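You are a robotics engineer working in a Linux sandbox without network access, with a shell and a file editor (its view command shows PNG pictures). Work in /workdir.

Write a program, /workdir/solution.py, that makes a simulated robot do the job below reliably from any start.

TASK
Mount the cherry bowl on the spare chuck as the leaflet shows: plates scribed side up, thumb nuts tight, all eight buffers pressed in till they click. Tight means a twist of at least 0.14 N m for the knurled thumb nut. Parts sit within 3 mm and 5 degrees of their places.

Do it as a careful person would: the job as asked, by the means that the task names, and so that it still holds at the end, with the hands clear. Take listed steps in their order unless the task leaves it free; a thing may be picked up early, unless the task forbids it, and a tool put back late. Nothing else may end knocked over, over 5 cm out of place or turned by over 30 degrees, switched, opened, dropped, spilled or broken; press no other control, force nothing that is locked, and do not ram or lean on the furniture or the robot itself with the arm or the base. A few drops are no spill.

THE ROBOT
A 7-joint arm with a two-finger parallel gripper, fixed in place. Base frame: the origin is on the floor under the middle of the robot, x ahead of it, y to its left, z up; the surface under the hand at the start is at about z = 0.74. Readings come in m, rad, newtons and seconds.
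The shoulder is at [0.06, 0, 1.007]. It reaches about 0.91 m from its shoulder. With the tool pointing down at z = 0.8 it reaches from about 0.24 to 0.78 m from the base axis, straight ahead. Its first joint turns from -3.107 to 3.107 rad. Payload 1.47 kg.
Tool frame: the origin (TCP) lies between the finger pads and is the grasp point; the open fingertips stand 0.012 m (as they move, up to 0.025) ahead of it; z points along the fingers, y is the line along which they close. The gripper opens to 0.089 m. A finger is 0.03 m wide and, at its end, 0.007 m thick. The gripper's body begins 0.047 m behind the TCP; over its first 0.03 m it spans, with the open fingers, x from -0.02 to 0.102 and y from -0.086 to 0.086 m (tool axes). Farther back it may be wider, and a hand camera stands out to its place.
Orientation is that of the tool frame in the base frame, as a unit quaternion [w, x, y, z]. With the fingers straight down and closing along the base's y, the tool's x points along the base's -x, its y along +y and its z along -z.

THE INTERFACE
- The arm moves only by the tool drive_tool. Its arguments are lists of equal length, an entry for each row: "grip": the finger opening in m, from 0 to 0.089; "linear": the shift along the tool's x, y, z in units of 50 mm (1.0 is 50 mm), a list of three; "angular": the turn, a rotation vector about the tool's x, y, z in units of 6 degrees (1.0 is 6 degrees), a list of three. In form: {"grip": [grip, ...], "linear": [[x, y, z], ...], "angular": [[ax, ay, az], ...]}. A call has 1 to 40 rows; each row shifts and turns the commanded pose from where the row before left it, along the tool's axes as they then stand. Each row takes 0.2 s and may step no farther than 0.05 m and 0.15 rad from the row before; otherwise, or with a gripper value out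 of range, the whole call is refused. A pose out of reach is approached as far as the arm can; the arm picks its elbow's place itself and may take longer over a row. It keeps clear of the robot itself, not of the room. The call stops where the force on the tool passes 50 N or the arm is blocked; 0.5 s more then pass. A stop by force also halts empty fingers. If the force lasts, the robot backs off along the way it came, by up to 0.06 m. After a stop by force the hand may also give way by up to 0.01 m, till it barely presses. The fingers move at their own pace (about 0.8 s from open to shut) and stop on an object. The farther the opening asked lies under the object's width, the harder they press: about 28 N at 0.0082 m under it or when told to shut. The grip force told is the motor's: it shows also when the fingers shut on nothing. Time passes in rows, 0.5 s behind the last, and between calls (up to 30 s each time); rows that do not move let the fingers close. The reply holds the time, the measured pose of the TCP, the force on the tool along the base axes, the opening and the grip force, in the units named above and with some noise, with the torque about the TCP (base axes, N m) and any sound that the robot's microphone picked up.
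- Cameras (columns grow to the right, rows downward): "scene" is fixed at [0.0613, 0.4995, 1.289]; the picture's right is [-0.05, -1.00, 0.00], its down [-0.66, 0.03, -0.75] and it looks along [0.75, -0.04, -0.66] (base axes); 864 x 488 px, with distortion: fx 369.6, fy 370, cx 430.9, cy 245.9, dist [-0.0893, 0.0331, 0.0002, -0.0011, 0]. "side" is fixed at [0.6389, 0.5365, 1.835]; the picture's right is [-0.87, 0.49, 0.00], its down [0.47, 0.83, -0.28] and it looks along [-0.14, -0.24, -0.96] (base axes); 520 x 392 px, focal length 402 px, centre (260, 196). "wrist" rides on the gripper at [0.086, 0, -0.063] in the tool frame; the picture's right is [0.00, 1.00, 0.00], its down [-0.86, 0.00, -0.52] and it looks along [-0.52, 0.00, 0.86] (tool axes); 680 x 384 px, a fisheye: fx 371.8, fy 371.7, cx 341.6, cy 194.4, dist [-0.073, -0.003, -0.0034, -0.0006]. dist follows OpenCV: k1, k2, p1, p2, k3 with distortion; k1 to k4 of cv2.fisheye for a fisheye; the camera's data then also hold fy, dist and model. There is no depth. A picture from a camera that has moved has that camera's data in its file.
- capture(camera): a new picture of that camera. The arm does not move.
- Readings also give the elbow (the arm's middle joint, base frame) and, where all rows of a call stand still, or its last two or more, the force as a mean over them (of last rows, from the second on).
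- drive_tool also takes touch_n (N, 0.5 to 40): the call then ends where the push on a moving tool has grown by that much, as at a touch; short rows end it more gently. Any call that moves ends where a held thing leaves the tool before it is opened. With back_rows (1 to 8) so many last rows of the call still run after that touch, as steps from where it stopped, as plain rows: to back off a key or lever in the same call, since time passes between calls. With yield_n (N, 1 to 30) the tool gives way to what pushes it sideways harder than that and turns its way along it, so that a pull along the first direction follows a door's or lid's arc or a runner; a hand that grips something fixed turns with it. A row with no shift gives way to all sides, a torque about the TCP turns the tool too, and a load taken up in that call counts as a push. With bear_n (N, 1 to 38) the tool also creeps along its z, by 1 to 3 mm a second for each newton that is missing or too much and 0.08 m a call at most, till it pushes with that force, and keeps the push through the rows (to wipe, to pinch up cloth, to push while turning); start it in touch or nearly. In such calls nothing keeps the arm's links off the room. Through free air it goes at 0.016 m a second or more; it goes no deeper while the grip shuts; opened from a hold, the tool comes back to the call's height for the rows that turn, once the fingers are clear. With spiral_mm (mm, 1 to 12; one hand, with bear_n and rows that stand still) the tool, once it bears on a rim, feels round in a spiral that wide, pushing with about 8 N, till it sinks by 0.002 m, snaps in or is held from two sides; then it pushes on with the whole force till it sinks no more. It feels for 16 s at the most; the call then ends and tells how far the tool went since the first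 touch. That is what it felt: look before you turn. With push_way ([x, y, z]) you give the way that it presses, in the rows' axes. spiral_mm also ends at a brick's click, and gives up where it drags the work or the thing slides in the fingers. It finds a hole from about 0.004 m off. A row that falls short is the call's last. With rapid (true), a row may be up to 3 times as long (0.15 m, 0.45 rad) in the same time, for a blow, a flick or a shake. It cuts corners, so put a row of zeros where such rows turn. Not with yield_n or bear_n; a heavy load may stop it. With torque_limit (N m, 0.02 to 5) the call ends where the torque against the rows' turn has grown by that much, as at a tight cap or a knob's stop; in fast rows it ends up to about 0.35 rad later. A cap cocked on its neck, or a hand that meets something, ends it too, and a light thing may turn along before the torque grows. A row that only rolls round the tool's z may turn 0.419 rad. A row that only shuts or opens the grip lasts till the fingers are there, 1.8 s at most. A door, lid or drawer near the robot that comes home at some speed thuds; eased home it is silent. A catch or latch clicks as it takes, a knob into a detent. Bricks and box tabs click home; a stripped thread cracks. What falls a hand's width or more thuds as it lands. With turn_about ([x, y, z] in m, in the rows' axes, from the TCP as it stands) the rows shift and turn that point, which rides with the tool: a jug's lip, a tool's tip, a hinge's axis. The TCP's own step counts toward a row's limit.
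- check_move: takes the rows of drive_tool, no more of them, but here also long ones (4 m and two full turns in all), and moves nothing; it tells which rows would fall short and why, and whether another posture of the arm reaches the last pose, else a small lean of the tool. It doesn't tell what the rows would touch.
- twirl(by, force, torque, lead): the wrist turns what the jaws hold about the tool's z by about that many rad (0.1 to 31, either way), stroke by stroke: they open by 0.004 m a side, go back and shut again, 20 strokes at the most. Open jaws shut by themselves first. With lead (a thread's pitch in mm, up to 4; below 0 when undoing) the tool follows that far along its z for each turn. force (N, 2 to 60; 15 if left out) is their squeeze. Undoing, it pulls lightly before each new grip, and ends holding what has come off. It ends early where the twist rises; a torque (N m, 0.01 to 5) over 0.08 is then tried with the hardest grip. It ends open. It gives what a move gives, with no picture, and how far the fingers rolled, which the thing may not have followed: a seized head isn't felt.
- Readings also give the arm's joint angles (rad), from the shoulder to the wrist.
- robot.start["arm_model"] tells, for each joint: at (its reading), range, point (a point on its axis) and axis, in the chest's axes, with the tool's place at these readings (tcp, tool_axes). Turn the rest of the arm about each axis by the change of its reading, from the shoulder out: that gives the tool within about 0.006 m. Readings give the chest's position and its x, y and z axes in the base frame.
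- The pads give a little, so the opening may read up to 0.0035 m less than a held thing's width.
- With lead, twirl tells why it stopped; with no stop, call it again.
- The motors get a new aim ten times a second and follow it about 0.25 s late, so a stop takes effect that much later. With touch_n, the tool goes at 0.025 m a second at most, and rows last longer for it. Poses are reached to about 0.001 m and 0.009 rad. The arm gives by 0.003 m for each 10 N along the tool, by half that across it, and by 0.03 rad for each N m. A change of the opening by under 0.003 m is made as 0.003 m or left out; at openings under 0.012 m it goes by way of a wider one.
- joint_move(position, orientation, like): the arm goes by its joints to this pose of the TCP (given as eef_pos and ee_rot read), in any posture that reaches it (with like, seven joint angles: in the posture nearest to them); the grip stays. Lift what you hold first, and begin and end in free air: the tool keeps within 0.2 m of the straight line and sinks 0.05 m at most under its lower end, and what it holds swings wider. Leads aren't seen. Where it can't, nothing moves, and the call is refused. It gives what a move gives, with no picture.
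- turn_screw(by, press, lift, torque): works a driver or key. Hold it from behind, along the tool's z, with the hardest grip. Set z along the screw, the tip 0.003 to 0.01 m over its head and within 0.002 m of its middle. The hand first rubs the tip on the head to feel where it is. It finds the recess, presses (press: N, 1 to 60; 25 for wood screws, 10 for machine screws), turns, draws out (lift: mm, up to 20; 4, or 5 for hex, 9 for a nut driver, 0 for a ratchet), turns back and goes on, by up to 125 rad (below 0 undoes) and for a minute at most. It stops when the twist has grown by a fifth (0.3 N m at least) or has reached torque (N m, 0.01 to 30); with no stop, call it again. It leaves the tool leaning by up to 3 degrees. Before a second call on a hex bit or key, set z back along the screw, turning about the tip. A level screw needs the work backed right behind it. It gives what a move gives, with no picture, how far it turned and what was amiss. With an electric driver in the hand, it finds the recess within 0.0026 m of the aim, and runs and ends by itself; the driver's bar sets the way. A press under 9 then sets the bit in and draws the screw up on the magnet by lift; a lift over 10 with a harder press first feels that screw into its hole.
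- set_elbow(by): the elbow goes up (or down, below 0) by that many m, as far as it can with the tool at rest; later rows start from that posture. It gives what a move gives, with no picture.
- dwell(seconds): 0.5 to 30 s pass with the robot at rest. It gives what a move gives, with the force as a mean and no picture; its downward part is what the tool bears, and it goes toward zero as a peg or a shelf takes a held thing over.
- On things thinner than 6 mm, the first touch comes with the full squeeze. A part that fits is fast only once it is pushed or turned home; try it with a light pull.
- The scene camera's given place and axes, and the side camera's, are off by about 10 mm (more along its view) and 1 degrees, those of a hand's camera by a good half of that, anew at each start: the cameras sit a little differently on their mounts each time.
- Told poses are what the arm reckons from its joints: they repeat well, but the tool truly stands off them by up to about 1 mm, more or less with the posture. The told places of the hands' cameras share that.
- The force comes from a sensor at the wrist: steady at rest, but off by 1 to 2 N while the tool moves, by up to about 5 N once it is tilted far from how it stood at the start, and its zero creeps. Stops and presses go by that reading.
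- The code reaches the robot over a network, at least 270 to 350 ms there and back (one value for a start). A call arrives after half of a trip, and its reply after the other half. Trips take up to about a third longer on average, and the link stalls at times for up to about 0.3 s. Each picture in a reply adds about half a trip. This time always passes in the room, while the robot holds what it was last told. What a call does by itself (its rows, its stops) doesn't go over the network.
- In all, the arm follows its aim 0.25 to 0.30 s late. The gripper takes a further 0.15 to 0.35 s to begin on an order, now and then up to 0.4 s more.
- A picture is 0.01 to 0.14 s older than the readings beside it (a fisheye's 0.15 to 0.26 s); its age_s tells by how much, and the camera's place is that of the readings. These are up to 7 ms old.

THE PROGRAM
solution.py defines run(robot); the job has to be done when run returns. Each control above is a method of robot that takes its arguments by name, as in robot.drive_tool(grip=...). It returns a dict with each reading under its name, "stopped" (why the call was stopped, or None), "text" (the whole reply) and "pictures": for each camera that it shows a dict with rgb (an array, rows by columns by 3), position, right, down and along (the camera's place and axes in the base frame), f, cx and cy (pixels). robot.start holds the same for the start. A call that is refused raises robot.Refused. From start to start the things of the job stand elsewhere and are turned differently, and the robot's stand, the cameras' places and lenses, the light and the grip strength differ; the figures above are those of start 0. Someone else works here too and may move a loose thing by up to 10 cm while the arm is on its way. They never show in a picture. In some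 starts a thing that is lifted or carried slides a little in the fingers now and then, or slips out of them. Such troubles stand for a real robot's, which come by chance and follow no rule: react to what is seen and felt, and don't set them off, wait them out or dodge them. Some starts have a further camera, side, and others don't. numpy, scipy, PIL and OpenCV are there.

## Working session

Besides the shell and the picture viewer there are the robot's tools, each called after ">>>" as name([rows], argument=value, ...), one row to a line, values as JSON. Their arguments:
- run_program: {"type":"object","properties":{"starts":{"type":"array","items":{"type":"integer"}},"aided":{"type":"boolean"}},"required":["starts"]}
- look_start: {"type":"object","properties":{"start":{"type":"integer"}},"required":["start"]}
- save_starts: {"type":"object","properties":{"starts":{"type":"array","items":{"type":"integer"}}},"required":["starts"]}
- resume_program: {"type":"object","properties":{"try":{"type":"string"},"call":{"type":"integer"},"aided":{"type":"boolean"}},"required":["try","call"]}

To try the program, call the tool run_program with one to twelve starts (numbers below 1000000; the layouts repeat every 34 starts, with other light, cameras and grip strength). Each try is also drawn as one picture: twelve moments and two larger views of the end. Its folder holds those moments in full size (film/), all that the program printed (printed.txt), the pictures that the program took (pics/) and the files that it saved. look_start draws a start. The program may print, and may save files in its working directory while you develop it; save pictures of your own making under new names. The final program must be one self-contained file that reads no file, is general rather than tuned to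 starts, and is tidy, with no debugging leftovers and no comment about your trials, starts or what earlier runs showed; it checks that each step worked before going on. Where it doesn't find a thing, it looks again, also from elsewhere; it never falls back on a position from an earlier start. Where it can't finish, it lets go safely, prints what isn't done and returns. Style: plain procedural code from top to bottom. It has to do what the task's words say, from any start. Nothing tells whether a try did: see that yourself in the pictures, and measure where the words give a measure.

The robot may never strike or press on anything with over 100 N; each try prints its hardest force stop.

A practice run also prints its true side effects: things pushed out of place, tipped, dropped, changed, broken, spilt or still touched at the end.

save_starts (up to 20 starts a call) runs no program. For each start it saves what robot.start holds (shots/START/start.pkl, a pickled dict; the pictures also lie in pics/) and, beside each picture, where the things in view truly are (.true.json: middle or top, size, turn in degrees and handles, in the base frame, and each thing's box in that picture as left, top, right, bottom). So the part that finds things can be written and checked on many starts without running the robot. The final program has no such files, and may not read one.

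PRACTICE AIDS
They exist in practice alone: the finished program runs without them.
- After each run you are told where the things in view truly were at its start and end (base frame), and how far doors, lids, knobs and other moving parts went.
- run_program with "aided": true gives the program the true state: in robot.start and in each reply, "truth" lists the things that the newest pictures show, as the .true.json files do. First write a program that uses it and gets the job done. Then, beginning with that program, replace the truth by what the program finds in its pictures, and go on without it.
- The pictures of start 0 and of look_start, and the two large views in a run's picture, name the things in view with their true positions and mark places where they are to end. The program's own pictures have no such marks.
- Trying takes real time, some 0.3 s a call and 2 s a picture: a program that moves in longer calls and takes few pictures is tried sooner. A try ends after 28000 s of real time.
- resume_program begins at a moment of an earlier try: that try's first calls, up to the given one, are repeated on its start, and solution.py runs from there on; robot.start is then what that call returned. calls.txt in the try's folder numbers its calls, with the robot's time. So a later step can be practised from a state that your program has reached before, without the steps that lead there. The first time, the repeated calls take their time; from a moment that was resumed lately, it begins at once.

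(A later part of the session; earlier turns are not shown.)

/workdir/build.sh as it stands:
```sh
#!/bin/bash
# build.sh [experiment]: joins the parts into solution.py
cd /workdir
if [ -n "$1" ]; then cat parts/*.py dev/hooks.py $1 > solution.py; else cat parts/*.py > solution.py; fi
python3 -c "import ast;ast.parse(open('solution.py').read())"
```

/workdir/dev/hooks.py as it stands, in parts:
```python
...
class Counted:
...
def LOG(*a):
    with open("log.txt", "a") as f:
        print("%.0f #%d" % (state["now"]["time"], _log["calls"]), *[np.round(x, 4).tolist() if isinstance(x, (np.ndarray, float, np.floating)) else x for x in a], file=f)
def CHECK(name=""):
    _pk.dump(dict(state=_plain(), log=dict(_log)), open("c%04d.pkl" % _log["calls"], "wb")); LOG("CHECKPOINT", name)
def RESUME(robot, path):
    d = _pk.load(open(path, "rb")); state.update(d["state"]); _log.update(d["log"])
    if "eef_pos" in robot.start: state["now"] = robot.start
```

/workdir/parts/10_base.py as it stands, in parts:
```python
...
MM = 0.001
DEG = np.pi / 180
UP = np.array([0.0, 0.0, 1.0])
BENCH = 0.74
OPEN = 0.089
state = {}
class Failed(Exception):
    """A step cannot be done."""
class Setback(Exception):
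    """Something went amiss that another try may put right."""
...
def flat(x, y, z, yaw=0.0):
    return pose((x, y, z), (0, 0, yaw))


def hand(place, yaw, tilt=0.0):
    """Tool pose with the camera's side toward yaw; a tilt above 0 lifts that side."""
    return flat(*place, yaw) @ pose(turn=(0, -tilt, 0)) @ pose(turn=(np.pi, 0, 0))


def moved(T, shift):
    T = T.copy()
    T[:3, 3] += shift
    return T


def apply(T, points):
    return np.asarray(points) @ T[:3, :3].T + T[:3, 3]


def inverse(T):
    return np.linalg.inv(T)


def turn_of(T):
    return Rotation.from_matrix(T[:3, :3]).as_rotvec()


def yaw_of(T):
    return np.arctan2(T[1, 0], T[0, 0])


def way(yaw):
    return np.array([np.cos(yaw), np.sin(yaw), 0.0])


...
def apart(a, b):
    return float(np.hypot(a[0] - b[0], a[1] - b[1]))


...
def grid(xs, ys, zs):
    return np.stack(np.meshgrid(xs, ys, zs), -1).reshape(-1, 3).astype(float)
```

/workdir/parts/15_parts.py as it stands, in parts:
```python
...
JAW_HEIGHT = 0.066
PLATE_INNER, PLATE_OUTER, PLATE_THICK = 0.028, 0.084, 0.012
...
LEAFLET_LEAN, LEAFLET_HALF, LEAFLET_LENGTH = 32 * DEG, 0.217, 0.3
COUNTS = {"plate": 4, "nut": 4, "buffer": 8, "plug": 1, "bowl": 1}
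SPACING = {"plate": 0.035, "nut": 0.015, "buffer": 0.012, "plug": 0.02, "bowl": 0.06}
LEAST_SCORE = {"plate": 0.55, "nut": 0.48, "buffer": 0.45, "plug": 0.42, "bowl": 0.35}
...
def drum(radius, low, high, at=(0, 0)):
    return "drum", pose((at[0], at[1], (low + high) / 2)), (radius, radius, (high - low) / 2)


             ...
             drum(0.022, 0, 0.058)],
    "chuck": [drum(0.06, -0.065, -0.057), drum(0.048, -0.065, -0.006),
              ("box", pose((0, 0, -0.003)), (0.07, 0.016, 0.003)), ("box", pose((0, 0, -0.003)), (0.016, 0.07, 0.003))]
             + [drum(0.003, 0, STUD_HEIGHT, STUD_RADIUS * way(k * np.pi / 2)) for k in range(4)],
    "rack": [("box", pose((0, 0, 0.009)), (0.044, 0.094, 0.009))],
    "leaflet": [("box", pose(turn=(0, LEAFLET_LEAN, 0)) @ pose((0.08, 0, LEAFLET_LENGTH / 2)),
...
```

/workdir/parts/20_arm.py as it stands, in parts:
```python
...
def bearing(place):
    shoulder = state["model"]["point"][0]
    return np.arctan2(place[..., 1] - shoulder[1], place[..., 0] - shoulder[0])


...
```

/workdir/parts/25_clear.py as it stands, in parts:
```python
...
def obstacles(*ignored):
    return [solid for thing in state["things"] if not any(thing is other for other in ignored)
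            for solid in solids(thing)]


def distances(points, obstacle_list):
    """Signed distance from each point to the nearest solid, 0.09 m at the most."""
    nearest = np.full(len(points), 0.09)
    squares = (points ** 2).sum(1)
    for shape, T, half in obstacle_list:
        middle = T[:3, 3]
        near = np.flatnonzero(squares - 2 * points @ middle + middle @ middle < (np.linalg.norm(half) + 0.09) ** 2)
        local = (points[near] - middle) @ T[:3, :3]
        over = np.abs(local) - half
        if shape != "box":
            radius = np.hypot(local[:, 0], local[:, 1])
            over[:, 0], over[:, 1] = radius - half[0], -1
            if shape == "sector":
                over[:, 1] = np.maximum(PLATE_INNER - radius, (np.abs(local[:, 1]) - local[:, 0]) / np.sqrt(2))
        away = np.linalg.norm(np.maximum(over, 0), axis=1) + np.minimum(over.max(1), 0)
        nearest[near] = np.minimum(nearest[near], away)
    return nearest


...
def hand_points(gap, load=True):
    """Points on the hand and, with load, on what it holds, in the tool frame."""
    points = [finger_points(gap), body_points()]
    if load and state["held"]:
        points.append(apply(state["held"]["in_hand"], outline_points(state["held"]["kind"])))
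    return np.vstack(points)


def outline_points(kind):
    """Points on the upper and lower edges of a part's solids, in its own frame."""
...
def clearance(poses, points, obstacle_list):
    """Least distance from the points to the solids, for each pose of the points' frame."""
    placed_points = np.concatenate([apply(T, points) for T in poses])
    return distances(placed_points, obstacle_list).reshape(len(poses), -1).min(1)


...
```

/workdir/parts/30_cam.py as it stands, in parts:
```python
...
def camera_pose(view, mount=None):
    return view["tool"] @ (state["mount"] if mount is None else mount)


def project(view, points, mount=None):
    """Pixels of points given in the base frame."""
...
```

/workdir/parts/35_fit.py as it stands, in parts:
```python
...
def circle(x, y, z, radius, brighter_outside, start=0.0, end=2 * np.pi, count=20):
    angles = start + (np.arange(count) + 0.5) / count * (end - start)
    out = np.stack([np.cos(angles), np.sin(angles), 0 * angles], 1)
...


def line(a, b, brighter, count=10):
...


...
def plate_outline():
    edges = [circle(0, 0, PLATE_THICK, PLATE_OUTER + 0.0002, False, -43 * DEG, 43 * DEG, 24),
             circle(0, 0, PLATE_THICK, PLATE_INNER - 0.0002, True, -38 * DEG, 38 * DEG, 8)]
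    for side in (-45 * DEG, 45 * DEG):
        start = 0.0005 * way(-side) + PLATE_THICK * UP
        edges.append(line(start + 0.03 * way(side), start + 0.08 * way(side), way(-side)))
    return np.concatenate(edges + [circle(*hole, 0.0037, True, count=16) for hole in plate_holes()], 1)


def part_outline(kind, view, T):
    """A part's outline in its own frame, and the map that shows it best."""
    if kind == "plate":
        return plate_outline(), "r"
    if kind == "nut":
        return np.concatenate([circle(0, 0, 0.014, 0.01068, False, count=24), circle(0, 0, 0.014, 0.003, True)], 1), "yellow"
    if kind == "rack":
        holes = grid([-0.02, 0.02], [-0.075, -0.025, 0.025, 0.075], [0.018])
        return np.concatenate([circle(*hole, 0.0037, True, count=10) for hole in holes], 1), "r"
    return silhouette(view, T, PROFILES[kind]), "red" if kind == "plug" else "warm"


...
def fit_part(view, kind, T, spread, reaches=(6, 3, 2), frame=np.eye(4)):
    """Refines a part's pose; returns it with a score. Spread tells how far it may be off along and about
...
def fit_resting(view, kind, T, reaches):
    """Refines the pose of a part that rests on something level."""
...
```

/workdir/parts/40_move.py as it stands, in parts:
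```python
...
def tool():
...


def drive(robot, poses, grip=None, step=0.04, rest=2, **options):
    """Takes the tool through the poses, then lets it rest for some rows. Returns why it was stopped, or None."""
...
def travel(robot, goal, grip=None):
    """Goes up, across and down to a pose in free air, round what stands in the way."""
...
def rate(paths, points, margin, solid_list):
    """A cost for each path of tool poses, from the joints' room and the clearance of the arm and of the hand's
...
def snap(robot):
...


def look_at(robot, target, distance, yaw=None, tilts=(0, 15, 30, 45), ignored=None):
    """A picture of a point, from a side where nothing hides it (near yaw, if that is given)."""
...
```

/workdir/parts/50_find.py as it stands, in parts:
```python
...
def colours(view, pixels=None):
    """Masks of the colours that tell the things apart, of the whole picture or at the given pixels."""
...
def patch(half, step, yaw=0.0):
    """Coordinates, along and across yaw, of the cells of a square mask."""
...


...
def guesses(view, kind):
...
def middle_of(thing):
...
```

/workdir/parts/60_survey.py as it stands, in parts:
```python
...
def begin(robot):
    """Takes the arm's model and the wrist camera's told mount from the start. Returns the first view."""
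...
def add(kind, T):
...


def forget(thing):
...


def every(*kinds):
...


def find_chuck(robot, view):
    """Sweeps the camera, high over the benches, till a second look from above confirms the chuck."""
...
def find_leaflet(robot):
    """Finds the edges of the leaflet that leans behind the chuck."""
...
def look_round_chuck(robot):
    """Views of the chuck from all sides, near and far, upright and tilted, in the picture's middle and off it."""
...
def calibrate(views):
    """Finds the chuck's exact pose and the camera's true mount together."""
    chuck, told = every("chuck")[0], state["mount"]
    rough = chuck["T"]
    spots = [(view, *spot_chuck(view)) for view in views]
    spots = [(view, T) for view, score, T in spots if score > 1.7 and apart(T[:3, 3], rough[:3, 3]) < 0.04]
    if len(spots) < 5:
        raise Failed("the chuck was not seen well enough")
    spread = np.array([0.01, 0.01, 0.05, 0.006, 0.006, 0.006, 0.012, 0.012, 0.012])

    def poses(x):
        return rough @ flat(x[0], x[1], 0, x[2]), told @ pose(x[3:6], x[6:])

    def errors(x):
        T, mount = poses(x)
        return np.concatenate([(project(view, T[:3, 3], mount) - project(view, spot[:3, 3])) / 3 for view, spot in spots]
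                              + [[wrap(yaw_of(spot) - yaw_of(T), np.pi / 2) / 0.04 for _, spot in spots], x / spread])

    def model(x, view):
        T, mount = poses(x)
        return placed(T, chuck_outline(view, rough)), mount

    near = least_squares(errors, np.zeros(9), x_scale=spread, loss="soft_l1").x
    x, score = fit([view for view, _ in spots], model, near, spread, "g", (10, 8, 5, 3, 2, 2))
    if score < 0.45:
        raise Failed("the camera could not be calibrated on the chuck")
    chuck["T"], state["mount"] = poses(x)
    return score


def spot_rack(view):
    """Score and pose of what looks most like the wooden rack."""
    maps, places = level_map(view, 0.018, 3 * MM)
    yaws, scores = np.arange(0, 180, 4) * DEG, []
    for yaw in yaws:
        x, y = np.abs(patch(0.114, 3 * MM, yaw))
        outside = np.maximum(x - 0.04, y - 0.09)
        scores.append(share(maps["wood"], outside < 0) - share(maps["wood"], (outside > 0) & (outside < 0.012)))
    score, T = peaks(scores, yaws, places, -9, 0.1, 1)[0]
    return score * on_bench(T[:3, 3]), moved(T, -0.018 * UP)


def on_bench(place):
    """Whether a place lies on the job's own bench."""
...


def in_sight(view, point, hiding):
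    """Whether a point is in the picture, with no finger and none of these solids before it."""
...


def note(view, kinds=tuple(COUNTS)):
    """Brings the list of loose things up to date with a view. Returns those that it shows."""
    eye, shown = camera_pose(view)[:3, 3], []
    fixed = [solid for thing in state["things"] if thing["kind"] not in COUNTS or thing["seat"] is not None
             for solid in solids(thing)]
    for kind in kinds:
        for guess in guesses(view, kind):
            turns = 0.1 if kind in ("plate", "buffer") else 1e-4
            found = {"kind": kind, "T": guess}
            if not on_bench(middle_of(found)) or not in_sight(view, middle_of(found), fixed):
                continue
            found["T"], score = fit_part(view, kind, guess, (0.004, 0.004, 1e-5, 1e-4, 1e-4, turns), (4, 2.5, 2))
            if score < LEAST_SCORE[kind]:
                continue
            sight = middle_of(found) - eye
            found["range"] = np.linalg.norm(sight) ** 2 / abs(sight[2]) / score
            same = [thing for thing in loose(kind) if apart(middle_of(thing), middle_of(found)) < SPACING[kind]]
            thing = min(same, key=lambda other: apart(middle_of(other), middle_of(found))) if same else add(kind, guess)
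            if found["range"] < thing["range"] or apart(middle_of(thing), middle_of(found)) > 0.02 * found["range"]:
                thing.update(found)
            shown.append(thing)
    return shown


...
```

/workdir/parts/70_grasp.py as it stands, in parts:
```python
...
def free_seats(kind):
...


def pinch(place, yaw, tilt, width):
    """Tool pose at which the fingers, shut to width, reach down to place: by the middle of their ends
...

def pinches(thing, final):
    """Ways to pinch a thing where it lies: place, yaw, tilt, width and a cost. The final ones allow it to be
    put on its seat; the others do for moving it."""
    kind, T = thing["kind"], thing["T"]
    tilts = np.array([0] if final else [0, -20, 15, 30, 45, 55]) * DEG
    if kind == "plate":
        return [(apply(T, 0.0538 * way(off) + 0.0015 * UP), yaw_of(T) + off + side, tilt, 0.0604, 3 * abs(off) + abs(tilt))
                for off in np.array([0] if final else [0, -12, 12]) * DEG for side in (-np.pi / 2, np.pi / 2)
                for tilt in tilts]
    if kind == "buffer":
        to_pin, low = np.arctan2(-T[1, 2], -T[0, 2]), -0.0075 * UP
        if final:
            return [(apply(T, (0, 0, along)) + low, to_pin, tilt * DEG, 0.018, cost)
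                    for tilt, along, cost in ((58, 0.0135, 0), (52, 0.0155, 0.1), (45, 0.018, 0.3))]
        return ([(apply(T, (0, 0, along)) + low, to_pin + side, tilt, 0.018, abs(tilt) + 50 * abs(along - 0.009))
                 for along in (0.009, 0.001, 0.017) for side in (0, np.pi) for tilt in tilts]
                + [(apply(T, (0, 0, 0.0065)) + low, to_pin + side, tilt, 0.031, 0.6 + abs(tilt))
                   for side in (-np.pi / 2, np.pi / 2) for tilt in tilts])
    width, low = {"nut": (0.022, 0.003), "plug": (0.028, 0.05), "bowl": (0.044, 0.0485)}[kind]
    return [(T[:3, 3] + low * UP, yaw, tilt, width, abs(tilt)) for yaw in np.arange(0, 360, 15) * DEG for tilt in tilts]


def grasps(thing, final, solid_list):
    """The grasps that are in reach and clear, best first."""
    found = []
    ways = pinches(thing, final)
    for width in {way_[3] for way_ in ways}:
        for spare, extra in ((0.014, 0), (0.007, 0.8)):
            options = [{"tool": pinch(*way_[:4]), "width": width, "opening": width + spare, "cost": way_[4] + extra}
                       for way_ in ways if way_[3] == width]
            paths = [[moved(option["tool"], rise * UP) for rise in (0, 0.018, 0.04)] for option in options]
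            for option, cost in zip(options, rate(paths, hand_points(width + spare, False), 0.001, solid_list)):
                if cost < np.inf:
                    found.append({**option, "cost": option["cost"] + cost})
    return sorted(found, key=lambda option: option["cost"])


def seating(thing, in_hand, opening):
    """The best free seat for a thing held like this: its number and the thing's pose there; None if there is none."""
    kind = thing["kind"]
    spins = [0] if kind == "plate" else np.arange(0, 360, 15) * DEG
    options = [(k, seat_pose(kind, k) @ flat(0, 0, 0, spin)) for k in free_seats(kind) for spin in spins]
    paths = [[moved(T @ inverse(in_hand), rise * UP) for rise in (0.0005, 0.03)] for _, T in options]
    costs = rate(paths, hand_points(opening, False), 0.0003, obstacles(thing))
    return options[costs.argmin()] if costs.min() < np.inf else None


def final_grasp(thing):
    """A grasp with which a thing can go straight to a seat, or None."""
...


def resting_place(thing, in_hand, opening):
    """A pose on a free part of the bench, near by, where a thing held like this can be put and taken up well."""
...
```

View /workdir/tmp/m.png

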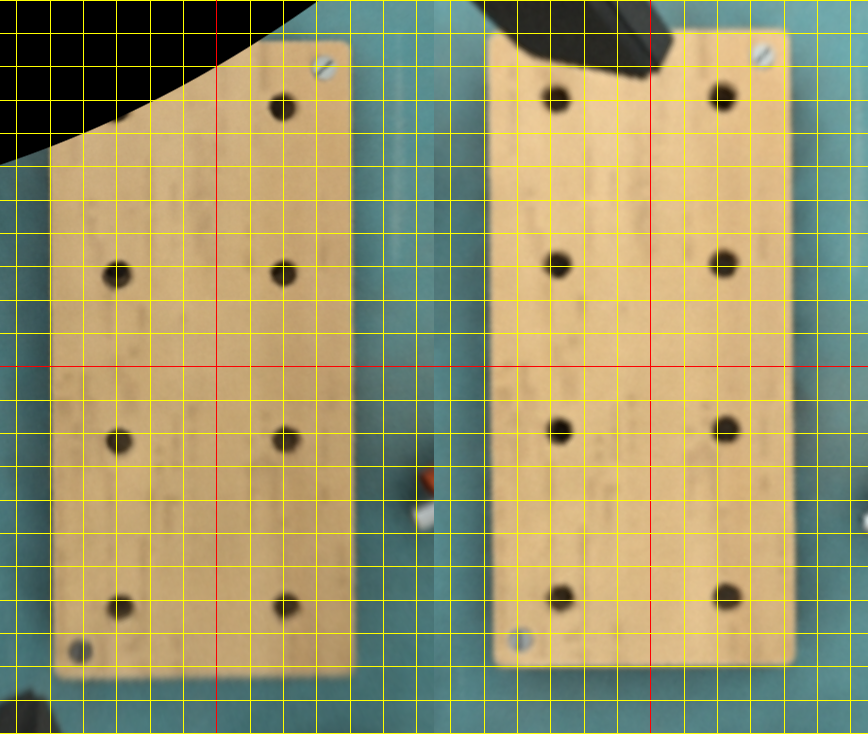

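```bash
cd /workdir && python3 - <<'E'
p='parts/35_fit.py'; s=open(p).read()
s=s.replace('''        holes = grid([-0.02, 0.02], [-0.075, -0.025, 0.025, 0.075], [0.018])
        return np.concatenate([circle(*hole, 0.0037, True, count=10) for hole in holes], 1), "r"
''','''        return rack_outline(), "r"
''').replace('''def part_outline(''','''def rack_outline():
    corners = np.array([(1, 1, 1), (-1, 1, 1), (-1, -1, 1), (1, -1, 1)]) * RACK_SIZE
    edges = [line(a, b, -(a + b) * [1, 1, 0]) for a, b in zip(corners, np.roll(corners, 1, 0))]
    holes = grid([-0.025, 0.025], [-0.075, -0.025, 0.025, 0.075], RACK_SIZE[2:])
    return np.concatenate(edges + [circle(*hole, 0.004, True, count=6) for hole in holes], 1)


def part_outline(''').replace("start = 0.0005 * way","start = 0.0009 * way").replace("circle(*hole, 0.0037, True, count=16)","circle(*hole, 0.0035, True, count=16)")
open(p,'w').write(s)
p='parts/15_parts.py'; s=open(p).read()
s=s.replace("(0.044, 0.094, 0.009))","(RACK_SIZE[0], RACK_SIZE[1], 0.009))").replace("COUNTS = {","RACK_SIZE = (0.045, 0.095, 0.018)\nCOUNTS = {",1)
s=s.replace('''"chuck": [drum(0.06, -0.065, -0.057), drum(0.048, -0.065, -0.006),''','''"chuck": [drum(0.06, -JAW_HEIGHT, -0.057), drum(0.048, -JAW_HEIGHT, -0.006),''')
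open(p,'w').write(s)

p='parts/60_survey.py'; s=open(p).read()
s=s.replace("np.maximum(x - 0.04, y - 0.09)","np.maximum(x - RACK_SIZE[0], y - RACK_SIZE[1])").replace("patch(0.114, 3 * MM, yaw)","patch(0.12, 3 * MM, yaw)")
s=s.replace("    chuck[\"T\"], state[\"mount\"] = poses(x)\n    return score\n","    chuck[\"T\"], state[\"mount\"] = poses(x)\n")
s=s[:s.index("def note(")]+'''def note(view):
    """Brings the list of loose things up to date with a view. Returns those that it shows."""
    eye, shown = camera_pose(view)[:3, 3], []
    fixed = obstacles(*loose(*COUNTS), state["held"])
    for kind in COUNTS:
        for guess in guesses(view, kind) if free_seats(kind) else []:
            found = {"kind": kind, "T": guess}
            if not on_bench(middle_of(found)) or not in_sight(view, middle_of(found), fixed):
                continue
            found["T"], score = fit_resting(view, kind, guess, (4, 2.5, 2))
            if score < LEAST_SCORE[kind]:
                continue
            middle = middle_of(found)
            found["range"] = np.linalg.norm(middle - eye) ** 2 / (eye[2] - middle[2]) / score
            same = [thing for thing in loose(kind) if apart(middle_of(thing), middle) < SPACING[kind]]
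            thing = min(same, key=lambda other: apart(middle_of(other), middle)) if same else add(kind, guess)
            if found["range"] < 1.2 * thing["range"] or apart(middle_of(thing), middle) > 0.02 * found["range"]:
                thing.update(found)
            shown.append(thing)
    for thing in loose(*COUNTS):
        spots = project(view, middle_of(thing) + grid([-0.003, 0.003], [-0.003, 0.003], [0]))
        if not any(thing is other for other in shown) and colours(view, spots)["bench"].min() > 0:
            forget(thing)
    return shown


def loose(*kinds):
    return [thing for thing in every(*kinds) if thing["seat"] is None and thing is not state["held"]]


def survey(robot, turn=None):
    """Looks over the whole bench. Returns the views."""
    views = []
    for x, y in ((-0.11, -0.3), (0.13, -0.3), (0.13, 0), (-0.11, 0), (-0.11, 0.33), (0.13, 0.33)):
        spot = apply(state["bench"], (x, y, 0))
        view = look_at(robot, spot, 0.33, None if turn is None else bearing(spot) + turn)
        if view:
            note(view)
            views.append(view)
    return views


def find_rack(robot, views):
    for turn in (0, 1.5, None):
        score, T, view = max(((*spot_rack(view), view) for view in views), key=lambda spot: spot[0])
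        if score > 0.5:
            add("rack", fit_resting(view, "rack", T, (6, 3, 2))[0])
            return
        views = survey(robot, turn)


def inspect(robot, thing):
    """Looks closely at a thing, if need be from another side too. Forgets it and returns False if it is not there."""
    yaw = None
    for distance in (0.19, 0.24):
        thing["range"] = np.inf
        view = look_at(robot, middle_of(thing), distance, yaw, (15, 30, 45, 55), thing)
        if view and any(thing is other for other in note(view)):
            return True
        if not any(thing is other for other in state["things"]):
            break
        yaw = yaw_of(tool()) + np.pi / 2
    forget(thing)
    return False
'''
open(p,'w').write(s)

p='parts/70_grasp.py'; s=open(p).read()
a=s.index("def pinches"); b=s.index("def seating")
s=s[:a]+'''def pinches(thing, final):
    """Ways to pinch a thing where it lies: place, yaw, tilt, width, the twist that the pads will give it, and a
    cost. The final ones allow it to be put on its seat; the others do for moving it."""
    kind, T = thing["kind"], thing["T"]
    tilts = np.array([0] if final else [0, -20, 15, 30, 45, 55]) * DEG
    if kind == "plate":
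        return [(apply(T, 0.0538 * way(off) + 0.0015 * UP), yaw_of(T) + off + side, tilt, 0.0604, 0, 3 * abs(off) + abs(tilt))
                for off in np.array([0] if final else [0, -12, 12]) * DEG for side in (-np.pi / 2, np.pi / 2)
                for tilt in tilts]
    if kind == "buffer":
        to_pin, low = np.arctan2(-T[1, 2], -T[0, 2]), -0.0075 * UP
        if final:
            return [(apply(T, (0, 0, along)) + low, to_pin, tilt * DEG, 0.018, 0, cost)
                    for tilt, along, cost in ((58, 0.0135, 0), (52, 0.0155, 0.1), (45, 0.018, 0.3))]
        across = [(apply(T, (0, 0, along)) + low, to_pin + side + twist, tilt, 0.018, twist,
                   abs(tilt) + 50 * abs(along - 0.01) + 3 * abs(twist))
                  for along, twist in ((0.01, 0), (0.002, 0), (0.018, 0), (0.01, 0.35), (0.01, -0.35))
                  for side in (0, np.pi) for tilt in tilts]
        return across + [(apply(T, (0, 0, 0.0065)) + low + aside * way(to_pin + side), to_pin + side, tilt, 0.031, 0,
                          0.6 + abs(tilt) + 50 * abs(aside))
                         for side in (-np.pi / 2, np.pi / 2) for tilt in tilts for aside in (0, -0.01, 0.01)
                         if tilt == 0 or aside == 0]
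    width, low = {"nut": (0.022, 0.003), "plug": (0.028, 0.05), "bowl": (0.044, 0.0485)}[kind]
    return [(T[:3, 3] + low * UP, yaw, tilt, width, 0, abs(tilt)) for yaw in np.arange(0, 360, 15) * DEG for tilt in tilts]


def grasps(thing, final, solid_list):
    """The grasps that are in reach and clear, best first."""
    ways, found = pinches(thing, final), []
    for width, twisted in {(one[3], one[4] != 0) for one in ways}:
        for spare, extra in ((0.014, 0), (0.007, 0.8)):
            opening = width + spare + 0.008 * twisted
            options = [{"tool": pinch(*one[:4]), "width": width, "opening": opening, "twist": one[4], "cost": one[5] + extra}
                       for one in ways if (one[3], one[4] != 0) == (width, twisted)]
            paths = [[moved(option["tool"], rise * UP) for rise in (0, 0.018, 0.04)] for option in options]
            for option, cost in zip(options, rate(paths, hand_points(opening, False), 0.001, solid_list)):
                if cost < np.inf:
                    found.append({**option, "cost": option["cost"] + cost})
    return sorted(found, key=lambda option: option["cost"])


'''+s[b:]
open(p,'w').write(s)
E
cat > parts/80_handle.py <<'E'


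# ---------------------------------------------------------------- taking and putting

def push_down(robot, force, rows=8, **options):
    """Bears straight down with a force for a moment."""
    return drive(robot, [], rest=rows, bear_n=force, push_way=(-tool()[2, :3]).tolist(), **options)


def above(goal):
    return tool()[2, 3] - goal[2, 3]


def rise(robot, height, grip=None):
    drive(robot, [moved(tool(), height * UP)], grip)


def check_grip(robot):
    """Looks at the held thing, and corrects its pose in the hand."""
    thing, view = state["held"], snap(robot)
    T = tool() @ thing["in_hand"]
    if thing["kind"] == "plate":
        found, score = fit_part(view, "plate", T, (0.003, 0.001, 0.002, 0.01, 0.04, 0.06), (12, 6, 3, 2), tool())
    else:
        found, score = fit_part(view, thing["kind"], T, (0.003, 0.001, 0, 0, 0, 0), (12, 6, 3, 2), tool())
    LOG("grip", thing["kind"], (inverse(tool()) @ found - thing["in_hand"])[:3, 3] * 1000, turn_of(inverse(T) @ found) / DEG, score)
    if score > 0.35:
        thing["in_hand"] = inverse(tool()) @ found


def pick(robot, thing, grasp):
    """Takes a thing up, after a last look at it from right above."""
    travel(robot, moved(grasp["tool"], 0.035 * UP), grasp["opening"])
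    found, score = fit_resting(snap(robot), thing["kind"], thing["T"], (8, 4, 2))
    shift = apart(middle_of({**thing, "T": found}), middle_of(thing))
    LOG("hover", thing["kind"], shift * 1000, score)
    if score < 0.3 or shift > 4 * MM:
        raise Setback("the %s is not where it was" % thing["kind"])
    goal, thing["T"] = found @ inverse(thing["T"]) @ grasp["tool"], found
    if drive(robot, [goal], touch_n=4) and above(goal) > 2 * MM:
        raise Setback("the fingers met something on their way down")
    drive(robot, [], 0, rest=1)
    drive(robot, [], rest=2)
    if abs(state["now"]["finger_gap"] - grasp["width"]) > 0.004:
        drive(robot, [], grasp["opening"], rest=1)
        raise Setback("the fingers did not shut on the %s" % thing["kind"])
    middle = middle_of(thing)
    thing["T"] = moved(flat(0, 0, 0, grasp["twist"]) @ moved(found, -middle), middle)
    thing.update(in_hand=inverse(tool()) @ thing["T"], grasp=grasp)
    thing["in_hand"][1, 3] = (inverse(goal) @ thing["T"])[1, 3]
    state["held"] = thing
    rise(robot, 0.035)
    check_grip(robot)


def release(robot, T, seat=None):
    """Opens the fingers and draws the hand up, leaving the held thing at T."""
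    thing, state["held"] = state["held"], None
    thing.update(T=T, seat=seat, range=np.inf)
    drive(robot, [], thing["grasp"]["opening"], rest=1)
    rise(robot, 0.045)


def set_down(robot):
    """Puts the held thing on a free part of the bench."""
    thing = state["held"]
    T = resting_place(thing, inverse(thing["grasp"]["tool"]) @ thing["T"], thing["grasp"]["opening"])
    if T is None:
        T = thing["T"]
    goal = T @ inverse(thing["T"]) @ thing["grasp"]["tool"]
    travel(robot, moved(goal, 0.018 * UP))
    drive(robot, [moved(goal, -0.002 * UP)], step=0.003, touch_n=2)
    release(robot, T)


def drag(robot, thing):
    """Slides a thing that cannot be pinched to where there is more room, under the shut fingertips."""
    kind, middle = thing["kind"], middle_of(thing)
    top = {"plate": PLATE_THICK, "nut": 0.014, "buffer": 0.018}.get(kind)
    if top is None:
        return False
    others, points, outline = obstacles(thing), hand_points(0), outline_points(kind)
    options = []
    for heading in np.arange(0, 360, 20) * DEG:
        step = 0.02 * way(heading)
        room = clearance([moved(thing["T"], k * step) for k in range(4)], outline, others)
        nearer = np.cos(heading - bearing(middle))
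        if room[1:].min() > min(room[0], 0.003) and on_bench(middle + 7 * step):
            place = middle * [1, 1, 0] + (BENCH + top) * UP + (0.015 if kind == "plate" else 0) * way(heading)
            rolls = abs(np.cross(way(heading), thing["T"][:3, 2])[2])
            options += [(nearer * (apart(middle, state["model"]["point"][0]) - 0.5) * 8 - 30 * min(room[3], 0.05) + tilt + rolls,
                         pinch(place, yaw, tilt, 0), 3 * step)
                        for tilt in np.array([0, 20, 35, 50]) * DEG for yaw in np.arange(0, 360, 30) * DEG]
    if not options:
        return False
    costs = [cost for cost, _, _ in options] + rate([[T, moved(T, 0.03 * UP), moved(T, shift)] for _, T, shift in options],
                                                    points, 0.001, others)
    if costs.min() == np.inf:
        return False
    _, start, shift = options[costs.argmin()]
    travel(robot, moved(start, 0.025 * UP), 0)
    if not drive(robot, [moved(start, -0.003 * UP)], step=0.003, touch_n=2) or above(start) > 0.004:
        raise Setback("the fingertips did not find the %s" % kind)
    push_down(robot, 5, 4)
    drive(robot, [moved(tool(), shift)], step=0.004, bear_n=5, push_way=(-tool()[2, :3]).tolist())
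    rise(robot, 0.04)
    thing["T"] = moved(thing["T"], shift)
    return True


def move_aside(robot, thing):
    """Brings a thing to where it can be taken as it must be. Returns False if there is no way to."""
    options = grasps(thing, False, obstacles(thing))
    if not options:
        return drag(robot, thing)
    pick(robot, thing, options[min(thing["troubles"] // 2, len(options) - 1)])
    set_down(robot)
    return True


# ---------------------------------------------------------------- seating the parts

def insert(robot, T, start, depth):
    """Lowers the held thing toward its pose T, from a start height, till it is no more than depth above it.
    Returns the tool's pose at which it would be home."""
    thing = state["held"]
    travel(robot, moved(T @ inverse(thing["in_hand"]), start * UP))
    for _ in range(3):
        check_grip(robot)
        goal = T @ inverse(thing["in_hand"])
        drive(robot, [moved(goal, (start - 0.004) * UP)], rest=3)
        drive(robot, [moved(goal, -0.003 * UP)], step=0.003, touch_n=4)
        LOG("touch", (tool() - goal)[:3, 3] * 1000)
        push_down(robot, 5, yield_n=1.5)
        LOG("bear", (tool() - goal)[:3, 3] * 1000)
        if above(goal) > depth:
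            push_down(robot, 8, 5, spiral_mm=4)
            LOG("spiral", (tool() - goal)[:3, 3] * 1000)
        if above(goal) <= depth:
            return goal
        rise(robot, start - above(goal) + 0.002)
    raise Setback("the %s would not go in" % thing["kind"])


def look_seated(robot, kind, T, spread):
    """How far, by a picture, the part is from the pose T; infinite if it is not seen there."""
    found, score = fit_part(snap(robot), kind, T, spread, (8, 4, 2))
    LOG("seated", kind, (found - T)[:3, 3] * 1000, turn_of(inverse(T) @ found) / DEG, score)
    return np.linalg.norm((found - T)[:3, 3]) if score > 0.3 else np.inf


def seat_plate(robot, k, T):
    insert(robot, T, 0.032, 0.0025)
    release(robot, T, k)
    look_seated(robot, "plate", T, (0.001, 0.001, 0.002, 0.02, 0.02, 0.02))


def seat_nut(robot, k, T):
    thing = state["held"]
    goal = insert(robot, T, 0.02, 0.0074)
    state["held"] = None
    thing.update(T=T, seat=k)
    for _ in range(4):
        state["now"] = robot.twirl(by=24, force=15, torque=0.22, lead=1.0)
        if state["now"]["stopped"]:
            break
    LOG("nut", (tool() - goal)[:3, 3] * 1000)
    rise(robot, 0.04, thing["grasp"]["opening"])
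    look_seated(robot, "nut", T, (0.0005, 0.0005, 0.004, 0, 0, 0))


def seat_buffer(robot, k, T):
    goal = insert(robot, T, 0.02, 0.004)
    for force in (18, 28, 38):
        push_down(robot, force, 8, yield_n=3)
        LOG("press", force, (tool() - goal)[:3, 3] * 1000)
        if "snap" in state["now"]["text"]:
            break
    push_down(robot, 1, 4, yield_n=1)
    release(robot, T, k)
    look_seated(robot, "buffer", T, (0.0003, 0.0003, 0.004, 0, 0, 0))


def seat_plug(robot, k, T):
    goal = insert(robot, T, 0.03, 0.003)
    push_down(robot, 15, yield_n=2)
    LOG("press", (tool() - goal)[:3, 3] * 1000)
    push_down(robot, 1, 4, yield_n=1)
    release(robot, T, k)
    look_seated(robot, "plug", T, (0.001, 0.001, 0.004, 0, 0, 0))


def seat_bowl(robot, k, T):
    goal = insert(robot, T, 0.06, 0.003)
    push_down(robot, 15, yield_n=2)
    LOG("press", (tool() - goal)[:3, 3] * 1000)
    push_down(robot, 1, 4, yield_n=1)
    release(robot, T, k)
    look_seated(robot, "bowl", T, (0.002, 0.002, 0.004, 0, 0, 0))
E
cat > parts/90_job.py <<'E'


# ---------------------------------------------------------------- the job

def recover(robot):
    """After a setback: the hand goes up, and what it still holds is put down on the bench."""
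    thing = state["held"]
    if thing and state["now"]["finger_gap"] < thing["grasp"]["width"] - 0.007:
        state["held"] = None
        forget(thing)
        spot = tool()[:3, 3] * [1, 1, 0] + BENCH * UP
        rise(robot, 0.03)
        view = look_at(robot, spot, 0.3)
        if view:
            note(view)
    else:
        rise(robot, 0.04)
        if thing:
            set_down(robot)


def keep_trying(robot, step, tries):
    """Repeats a step till it returns True, recovering from setbacks. Returns whether it came to that."""
    upset = False
    for _ in range(tries):
        try:
            if upset:
                recover(robot)
            upset = False
            CHECK(step.__name__)
            if step():
                return True
        except Setback as setback:
            LOG("SETBACK", setback)
            upset = True
    return False


def clear_round_chuck(robot):
    """Moves one of the parts away that the plates would shut in. Returns True when there are none left."""
    chuck = every("chuck")[0]["T"][:3, 3]
    limits = {"nut": 0.125, "buffer": 0.13, "plug": 0.14, "bowl": 0.16, "plate": 0.135}
    near = [thing for thing in loose(*COUNTS) if apart(middle_of(thing), chuck) < limits[thing["kind"]]
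            and thing["troubles"] < 4]
    if not near:
        return True
    thing = min(near, key=lambda one: (one["troubles"], not grasps(one, False, obstacles(one))))
    thing["troubles"] += 1
    if inspect(robot, thing):
        move_aside(robot, thing)
    return False


def mount_next(robot, kind, seat):
    """Takes one step toward having all parts of a kind seated. Returns True when they are."""
    if not free_seats(kind):
        return True
    if not loose(kind):
        state["searches"] = state.get("searches", 0) + 1
        survey(robot, 1.2 * (state["searches"] % 3 - 1))
        return False
    chuck = every("chuck")[0]["T"][:3, 3]
    thing = min(loose(kind), key=lambda one: (one["troubles"] // 2, not grasps(one, True, obstacles(one)),
                                              not grasps(one, False, obstacles(one)), apart(middle_of(one), chuck)))
    if not inspect(robot, thing):
        return False
    thing["troubles"] += 1
    grasp = final_grasp(thing)
    LOG("PART", kind, middle_of(thing), "direct" if grasp else "aside")
    if grasp is None:
        if not move_aside(robot, thing):
            LOG("NO WAY")
        return False
    pick(robot, thing, grasp)
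    place = seating(thing, thing["in_hand"], grasp["opening"])
    if place is None:
        raise Setback("the %s lies badly in the fingers" % kind)
    seat(robot, *place)
    return False


def assemble(robot):
    if not any(thing["seat"] is not None for thing in state["things"]):
        keep_trying(robot, lambda: clear_round_chuck(robot), 12)
    for kind, seat in (("plate", seat_plate), ("nut", seat_nut), ("buffer", seat_buffer), ("plug", seat_plug),
                       ("bowl", seat_bowl)):
        if not keep_trying(robot, lambda: mount_next(robot, kind, seat), 8 + 4 * COUNTS[kind]):
            raise Failed("%d of the %ss could not be seated" % (len(free_seats(kind)), kind))
    rise(robot, 0.06, OPEN)


def get_to_know(robot):
    view = find_chuck(robot, begin(robot))
    find_leaflet(robot)
    calibrate([view] + look_round_chuck(robot))
    find_rack(robot, survey(robot))
E
cat > dev/full.py <<'E'
def run(robot):
    robot = Counted(robot)
    t0 = _time.time()
    try:
        if robot.start["time"] > 0:
            RESUME(robot, open("/workdir/dev/resume.txt").read().strip())
        else:
            get_to_know(robot)
            LOG("counts", {k: len(every(k)) for k in COUNTS})
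        assemble(robot)
        print("done %.0f" % (_time.time() - t0))
    except Exception:
        print(_tb.format_exc()[-400:]); LOG(_tb.format_exc())
E
./build.sh dev/full.py
```

```text
(no output)
```

>>> run_program(starts=[0])

```text
start 0: the program ran to its end; ended at 0 s after 0 calls; force stops 0; side effects: none; picture: runs/013_start0/film.png
truly, at the start (base frame, m): quarter plate middle [0.447, 0.365, 0.746], turned -171.0 degrees; quarter plate middle [0.621, 0.415, 0.746], turned 91.0 degrees; quarter plate middle [0.382, 0.524, 0.746], turned 170.0 degrees; quarter plate middle [0.616, 0.629, 0.746], turned -44.0 degrees; padded support plug middle [0.429, 0.058, 0.775], turned 59.0 degrees; upturned cherry bowl middle [0.442, -0.078, 0.769], turned -168.0 degrees; knurled thumb nut middle [0.493, 0.477, 0.747], turned 128.0 degrees; knurled thumb nut middle [0.725, 0.403, 0.747], turned 126.0 degrees; knurled thumb nut middle [0.498, 0.523, 0.747], turned 138.0 degrees; knurled thumb nut middle [0.522, 0.593, 0.747], turned -39.0 degrees; rubber buffer middle [0.494, 0.096, 0.749], turned -119.0 degrees; rubber buffer middle [0.642, 0.176, 0.749], turned -118.0 degrees; rubber buffer middle [0.626, 0.124, 0.749], turned -9.0 degrees; rubber buffer middle [0.662, 0.026, 0.749], turned -27.0 degrees; rubber buffer middle [0.428, 0.13, 0.749], turned -111.0 degrees; rubber buffer middle [0.586, -0.204, 0.749], turned -140.0 degrees
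truly, at the end (base frame, m): quarter plate middle [0.447, 0.365, 0.746], turned -171.0 degrees; quarter plate middle [0.621, 0.415, 0.746], turned 91.0 degrees; quarter plate middle [0.382, 0.524, 0.746], turned 170.0 degrees; quarter plate middle [0.616, 0.629, 0.746], turned -44.0 degrees; padded support plug middle [0.429, 0.058, 0.775], turned 59.0 degrees; upturned cherry bowl middle [0.442, -0.078, 0.769], turned -168.0 degrees; knurled thumb nut middle [0.493, 0.477, 0.747], turned 128.0 degrees; knurled thumb nut middle [0.725, 0.403, 0.747], turned 126.0 degrees; knurled thumb nut middle [0.498, 0.523, 0.747], turned 138.0 degrees; knurled thumb nut middle [0.522, 0.593, 0.747], turned -39.0 degrees; rubber buffer middle [0.494, 0.096, 0.749], turned -119.0 degrees; rubber buffer middle [0.642, 0.176, 0.749], turned -118.0 degrees; rubber buffer middle [0.626, 0.124, 0.749], turned -9.0 degrees; rubber buffer middle [0.662, 0.026, 0.749], turned -27.0 degrees; rubber buffer middle [0.428, 0.13, 0.749], turned -111.0 degrees; rubber buffer middle [0.586, -0.204, 0.749], turned -140.0 degrees
Traceback (most recent call last):
  File "solution.py", line 1396, in run
    get_to_know(robot)
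    ~~~~~~~~~~~^^^^^^^
  File "solution.py", line 1350, in get_to_know
    view = find_chuck(robot, begin(robot))
  File "solution.py", line 785, in find_chuck
    raise Failed("the chuck was not found")
<run_path>.Failed: the chuck was not found
```

```bash
cd /workdir && ./L | grep -v -E "  drive|snap [0-9]|CHECKPOINT" | cut -c1-150
```

```text
0 #0 Traceback (most recent call last):
  File "solution.py", line 1396, in run
    get_to_know(robot)
    ~~~~~~~~~~~^^^^^^^
  File "solution.py", line 1350, in get_to_know
    view = find_chuck(robot, begin(robot))
  File "solution.py", line 785, in find_chuck
    raise Failed("the chuck was not found")
<run_path>.Failed: the chuck was not found
```

```bash
cd /workdir && sed -i 's/np.full(len(points), 0.09)/np.full(len(points), 0.1)/; s/(np.linalg.norm(half) + 0.09)/(np.linalg.norm(half) + 0.1)/; s/0.09 m at the most/0.1 m at the most/' parts/25_clear.py && wc -l parts/*.py dev/hooks.py && ./build.sh dev/full.py
```

```text
   83 parts/10_base.py
   45 parts/15_parts.py
   48 parts/20_arm.py
   88 parts/25_clear.py
   79 parts/30_cam.py
  147 parts/35_fit.py
  117 parts/40_move.py
  132 parts/50_find.py
  208 parts/60_survey.py
  111 parts/70_grasp.py
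  199 parts/80_handle.py
   96 parts/90_job.py
   35 dev/hooks.py
 1388 total
```

>>> run_program(starts=[0])

```text
start 0: the program ran to its end; ended at 2728 s after 712 calls; force stops 1, the hardest at 50 N; side effects: none; picture: runs/014_start0/film.png
truly, at the start (base frame, m): quarter plate middle [0.447, 0.365, 0.746], turned -171.0 degrees; quarter plate middle [0.621, 0.415, 0.746], turned 91.0 degrees; quarter plate middle [0.382, 0.524, 0.746], turned 170.0 degrees; quarter plate middle [0.616, 0.629, 0.746], turned -44.0 degrees; padded support plug middle [0.429, 0.058, 0.775], turned 59.0 degrees; upturned cherry bowl middle [0.442, -0.078, 0.769], turned -168.0 degrees; knurled thumb nut middle [0.493, 0.477, 0.747], turned 128.0 degrees; knurled thumb nut middle [0.725, 0.403, 0.747], turned 126.0 degrees; knurled thumb nut middle [0.498, 0.523, 0.747], turned 138.0 degrees; knurled thumb nut middle [0.522, 0.593, 0.747], turned -39.0 degrees; rubber buffer middle [0.494, 0.096, 0.749], turned -119.0 degrees; rubber buffer middle [0.642, 0.176, 0.749], turned -118.0 degrees; rubber buffer middle [0.626, 0.124, 0.749], turned -9.0 degrees; rubber buffer middle [0.662, 0.026, 0.749], turned -27.0 degrees; rubber buffer middle [0.428, 0.13, 0.749], turned -111.0 degrees; rubber buffer middle [0.586, -0.204, 0.749], turned -140.0 degrees
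truly, at the end (base frame, m): quarter plate middle [0.453, 0.213, 0.812], turned 179.0 degrees; quarter plate middle [0.505, 0.265, 0.812], turned 90.0 degrees; quarter plate middle [0.557, 0.212, 0.812], turned 0.0 degrees; quarter plate middle [0.505, 0.16, 0.812], turned -90.0 degrees; padded support plug middle [0.429, 0.058, 0.775], turned 59.0 degrees; upturned cherry bowl middle [0.442, -0.078, 0.769], turned -168.0 degrees; knurled thumb nut middle [0.505, 0.253, 0.825], turned 89.0 degrees; knurled thumb nut middle [0.505, 0.172, 0.825], turned 101.0 degrees; knurled thumb nut middle [0.465, 0.213, 0.825], turned 108.0 degrees; knurled thumb nut middle [0.545, 0.212, 0.825], turned -134.0 degrees; rubber buffer middle [0.533, 0.144, 0.824], turned -50.0 degrees; rubber buffer middle [0.639, 0.172, 0.749], turned 153.0 degrees; rubber buffer middle [0.477, 0.281, 0.824], turned 109.0 degrees; rubber buffer middle [0.437, 0.241, 0.824], turned 177.0 degrees; rubber buffer middle [0.476, 0.144, 0.824], turned -122.0 degrees; rubber buffer middle [0.573, 0.184, 0.824], turned -15.0 degrees
Traceback (most recent call last):
  File "solution.py", line 1398, in run
    assemble(robot)
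    ~~~~~~~~^^^^^^^
  File "solution.py", line 1345, in assemble
    raise Failed("%d of the %ss could not be seated" % (len(free_seats(kind)), kind))
<run_path>.Failed: 1 of the buffers could not be seated
```

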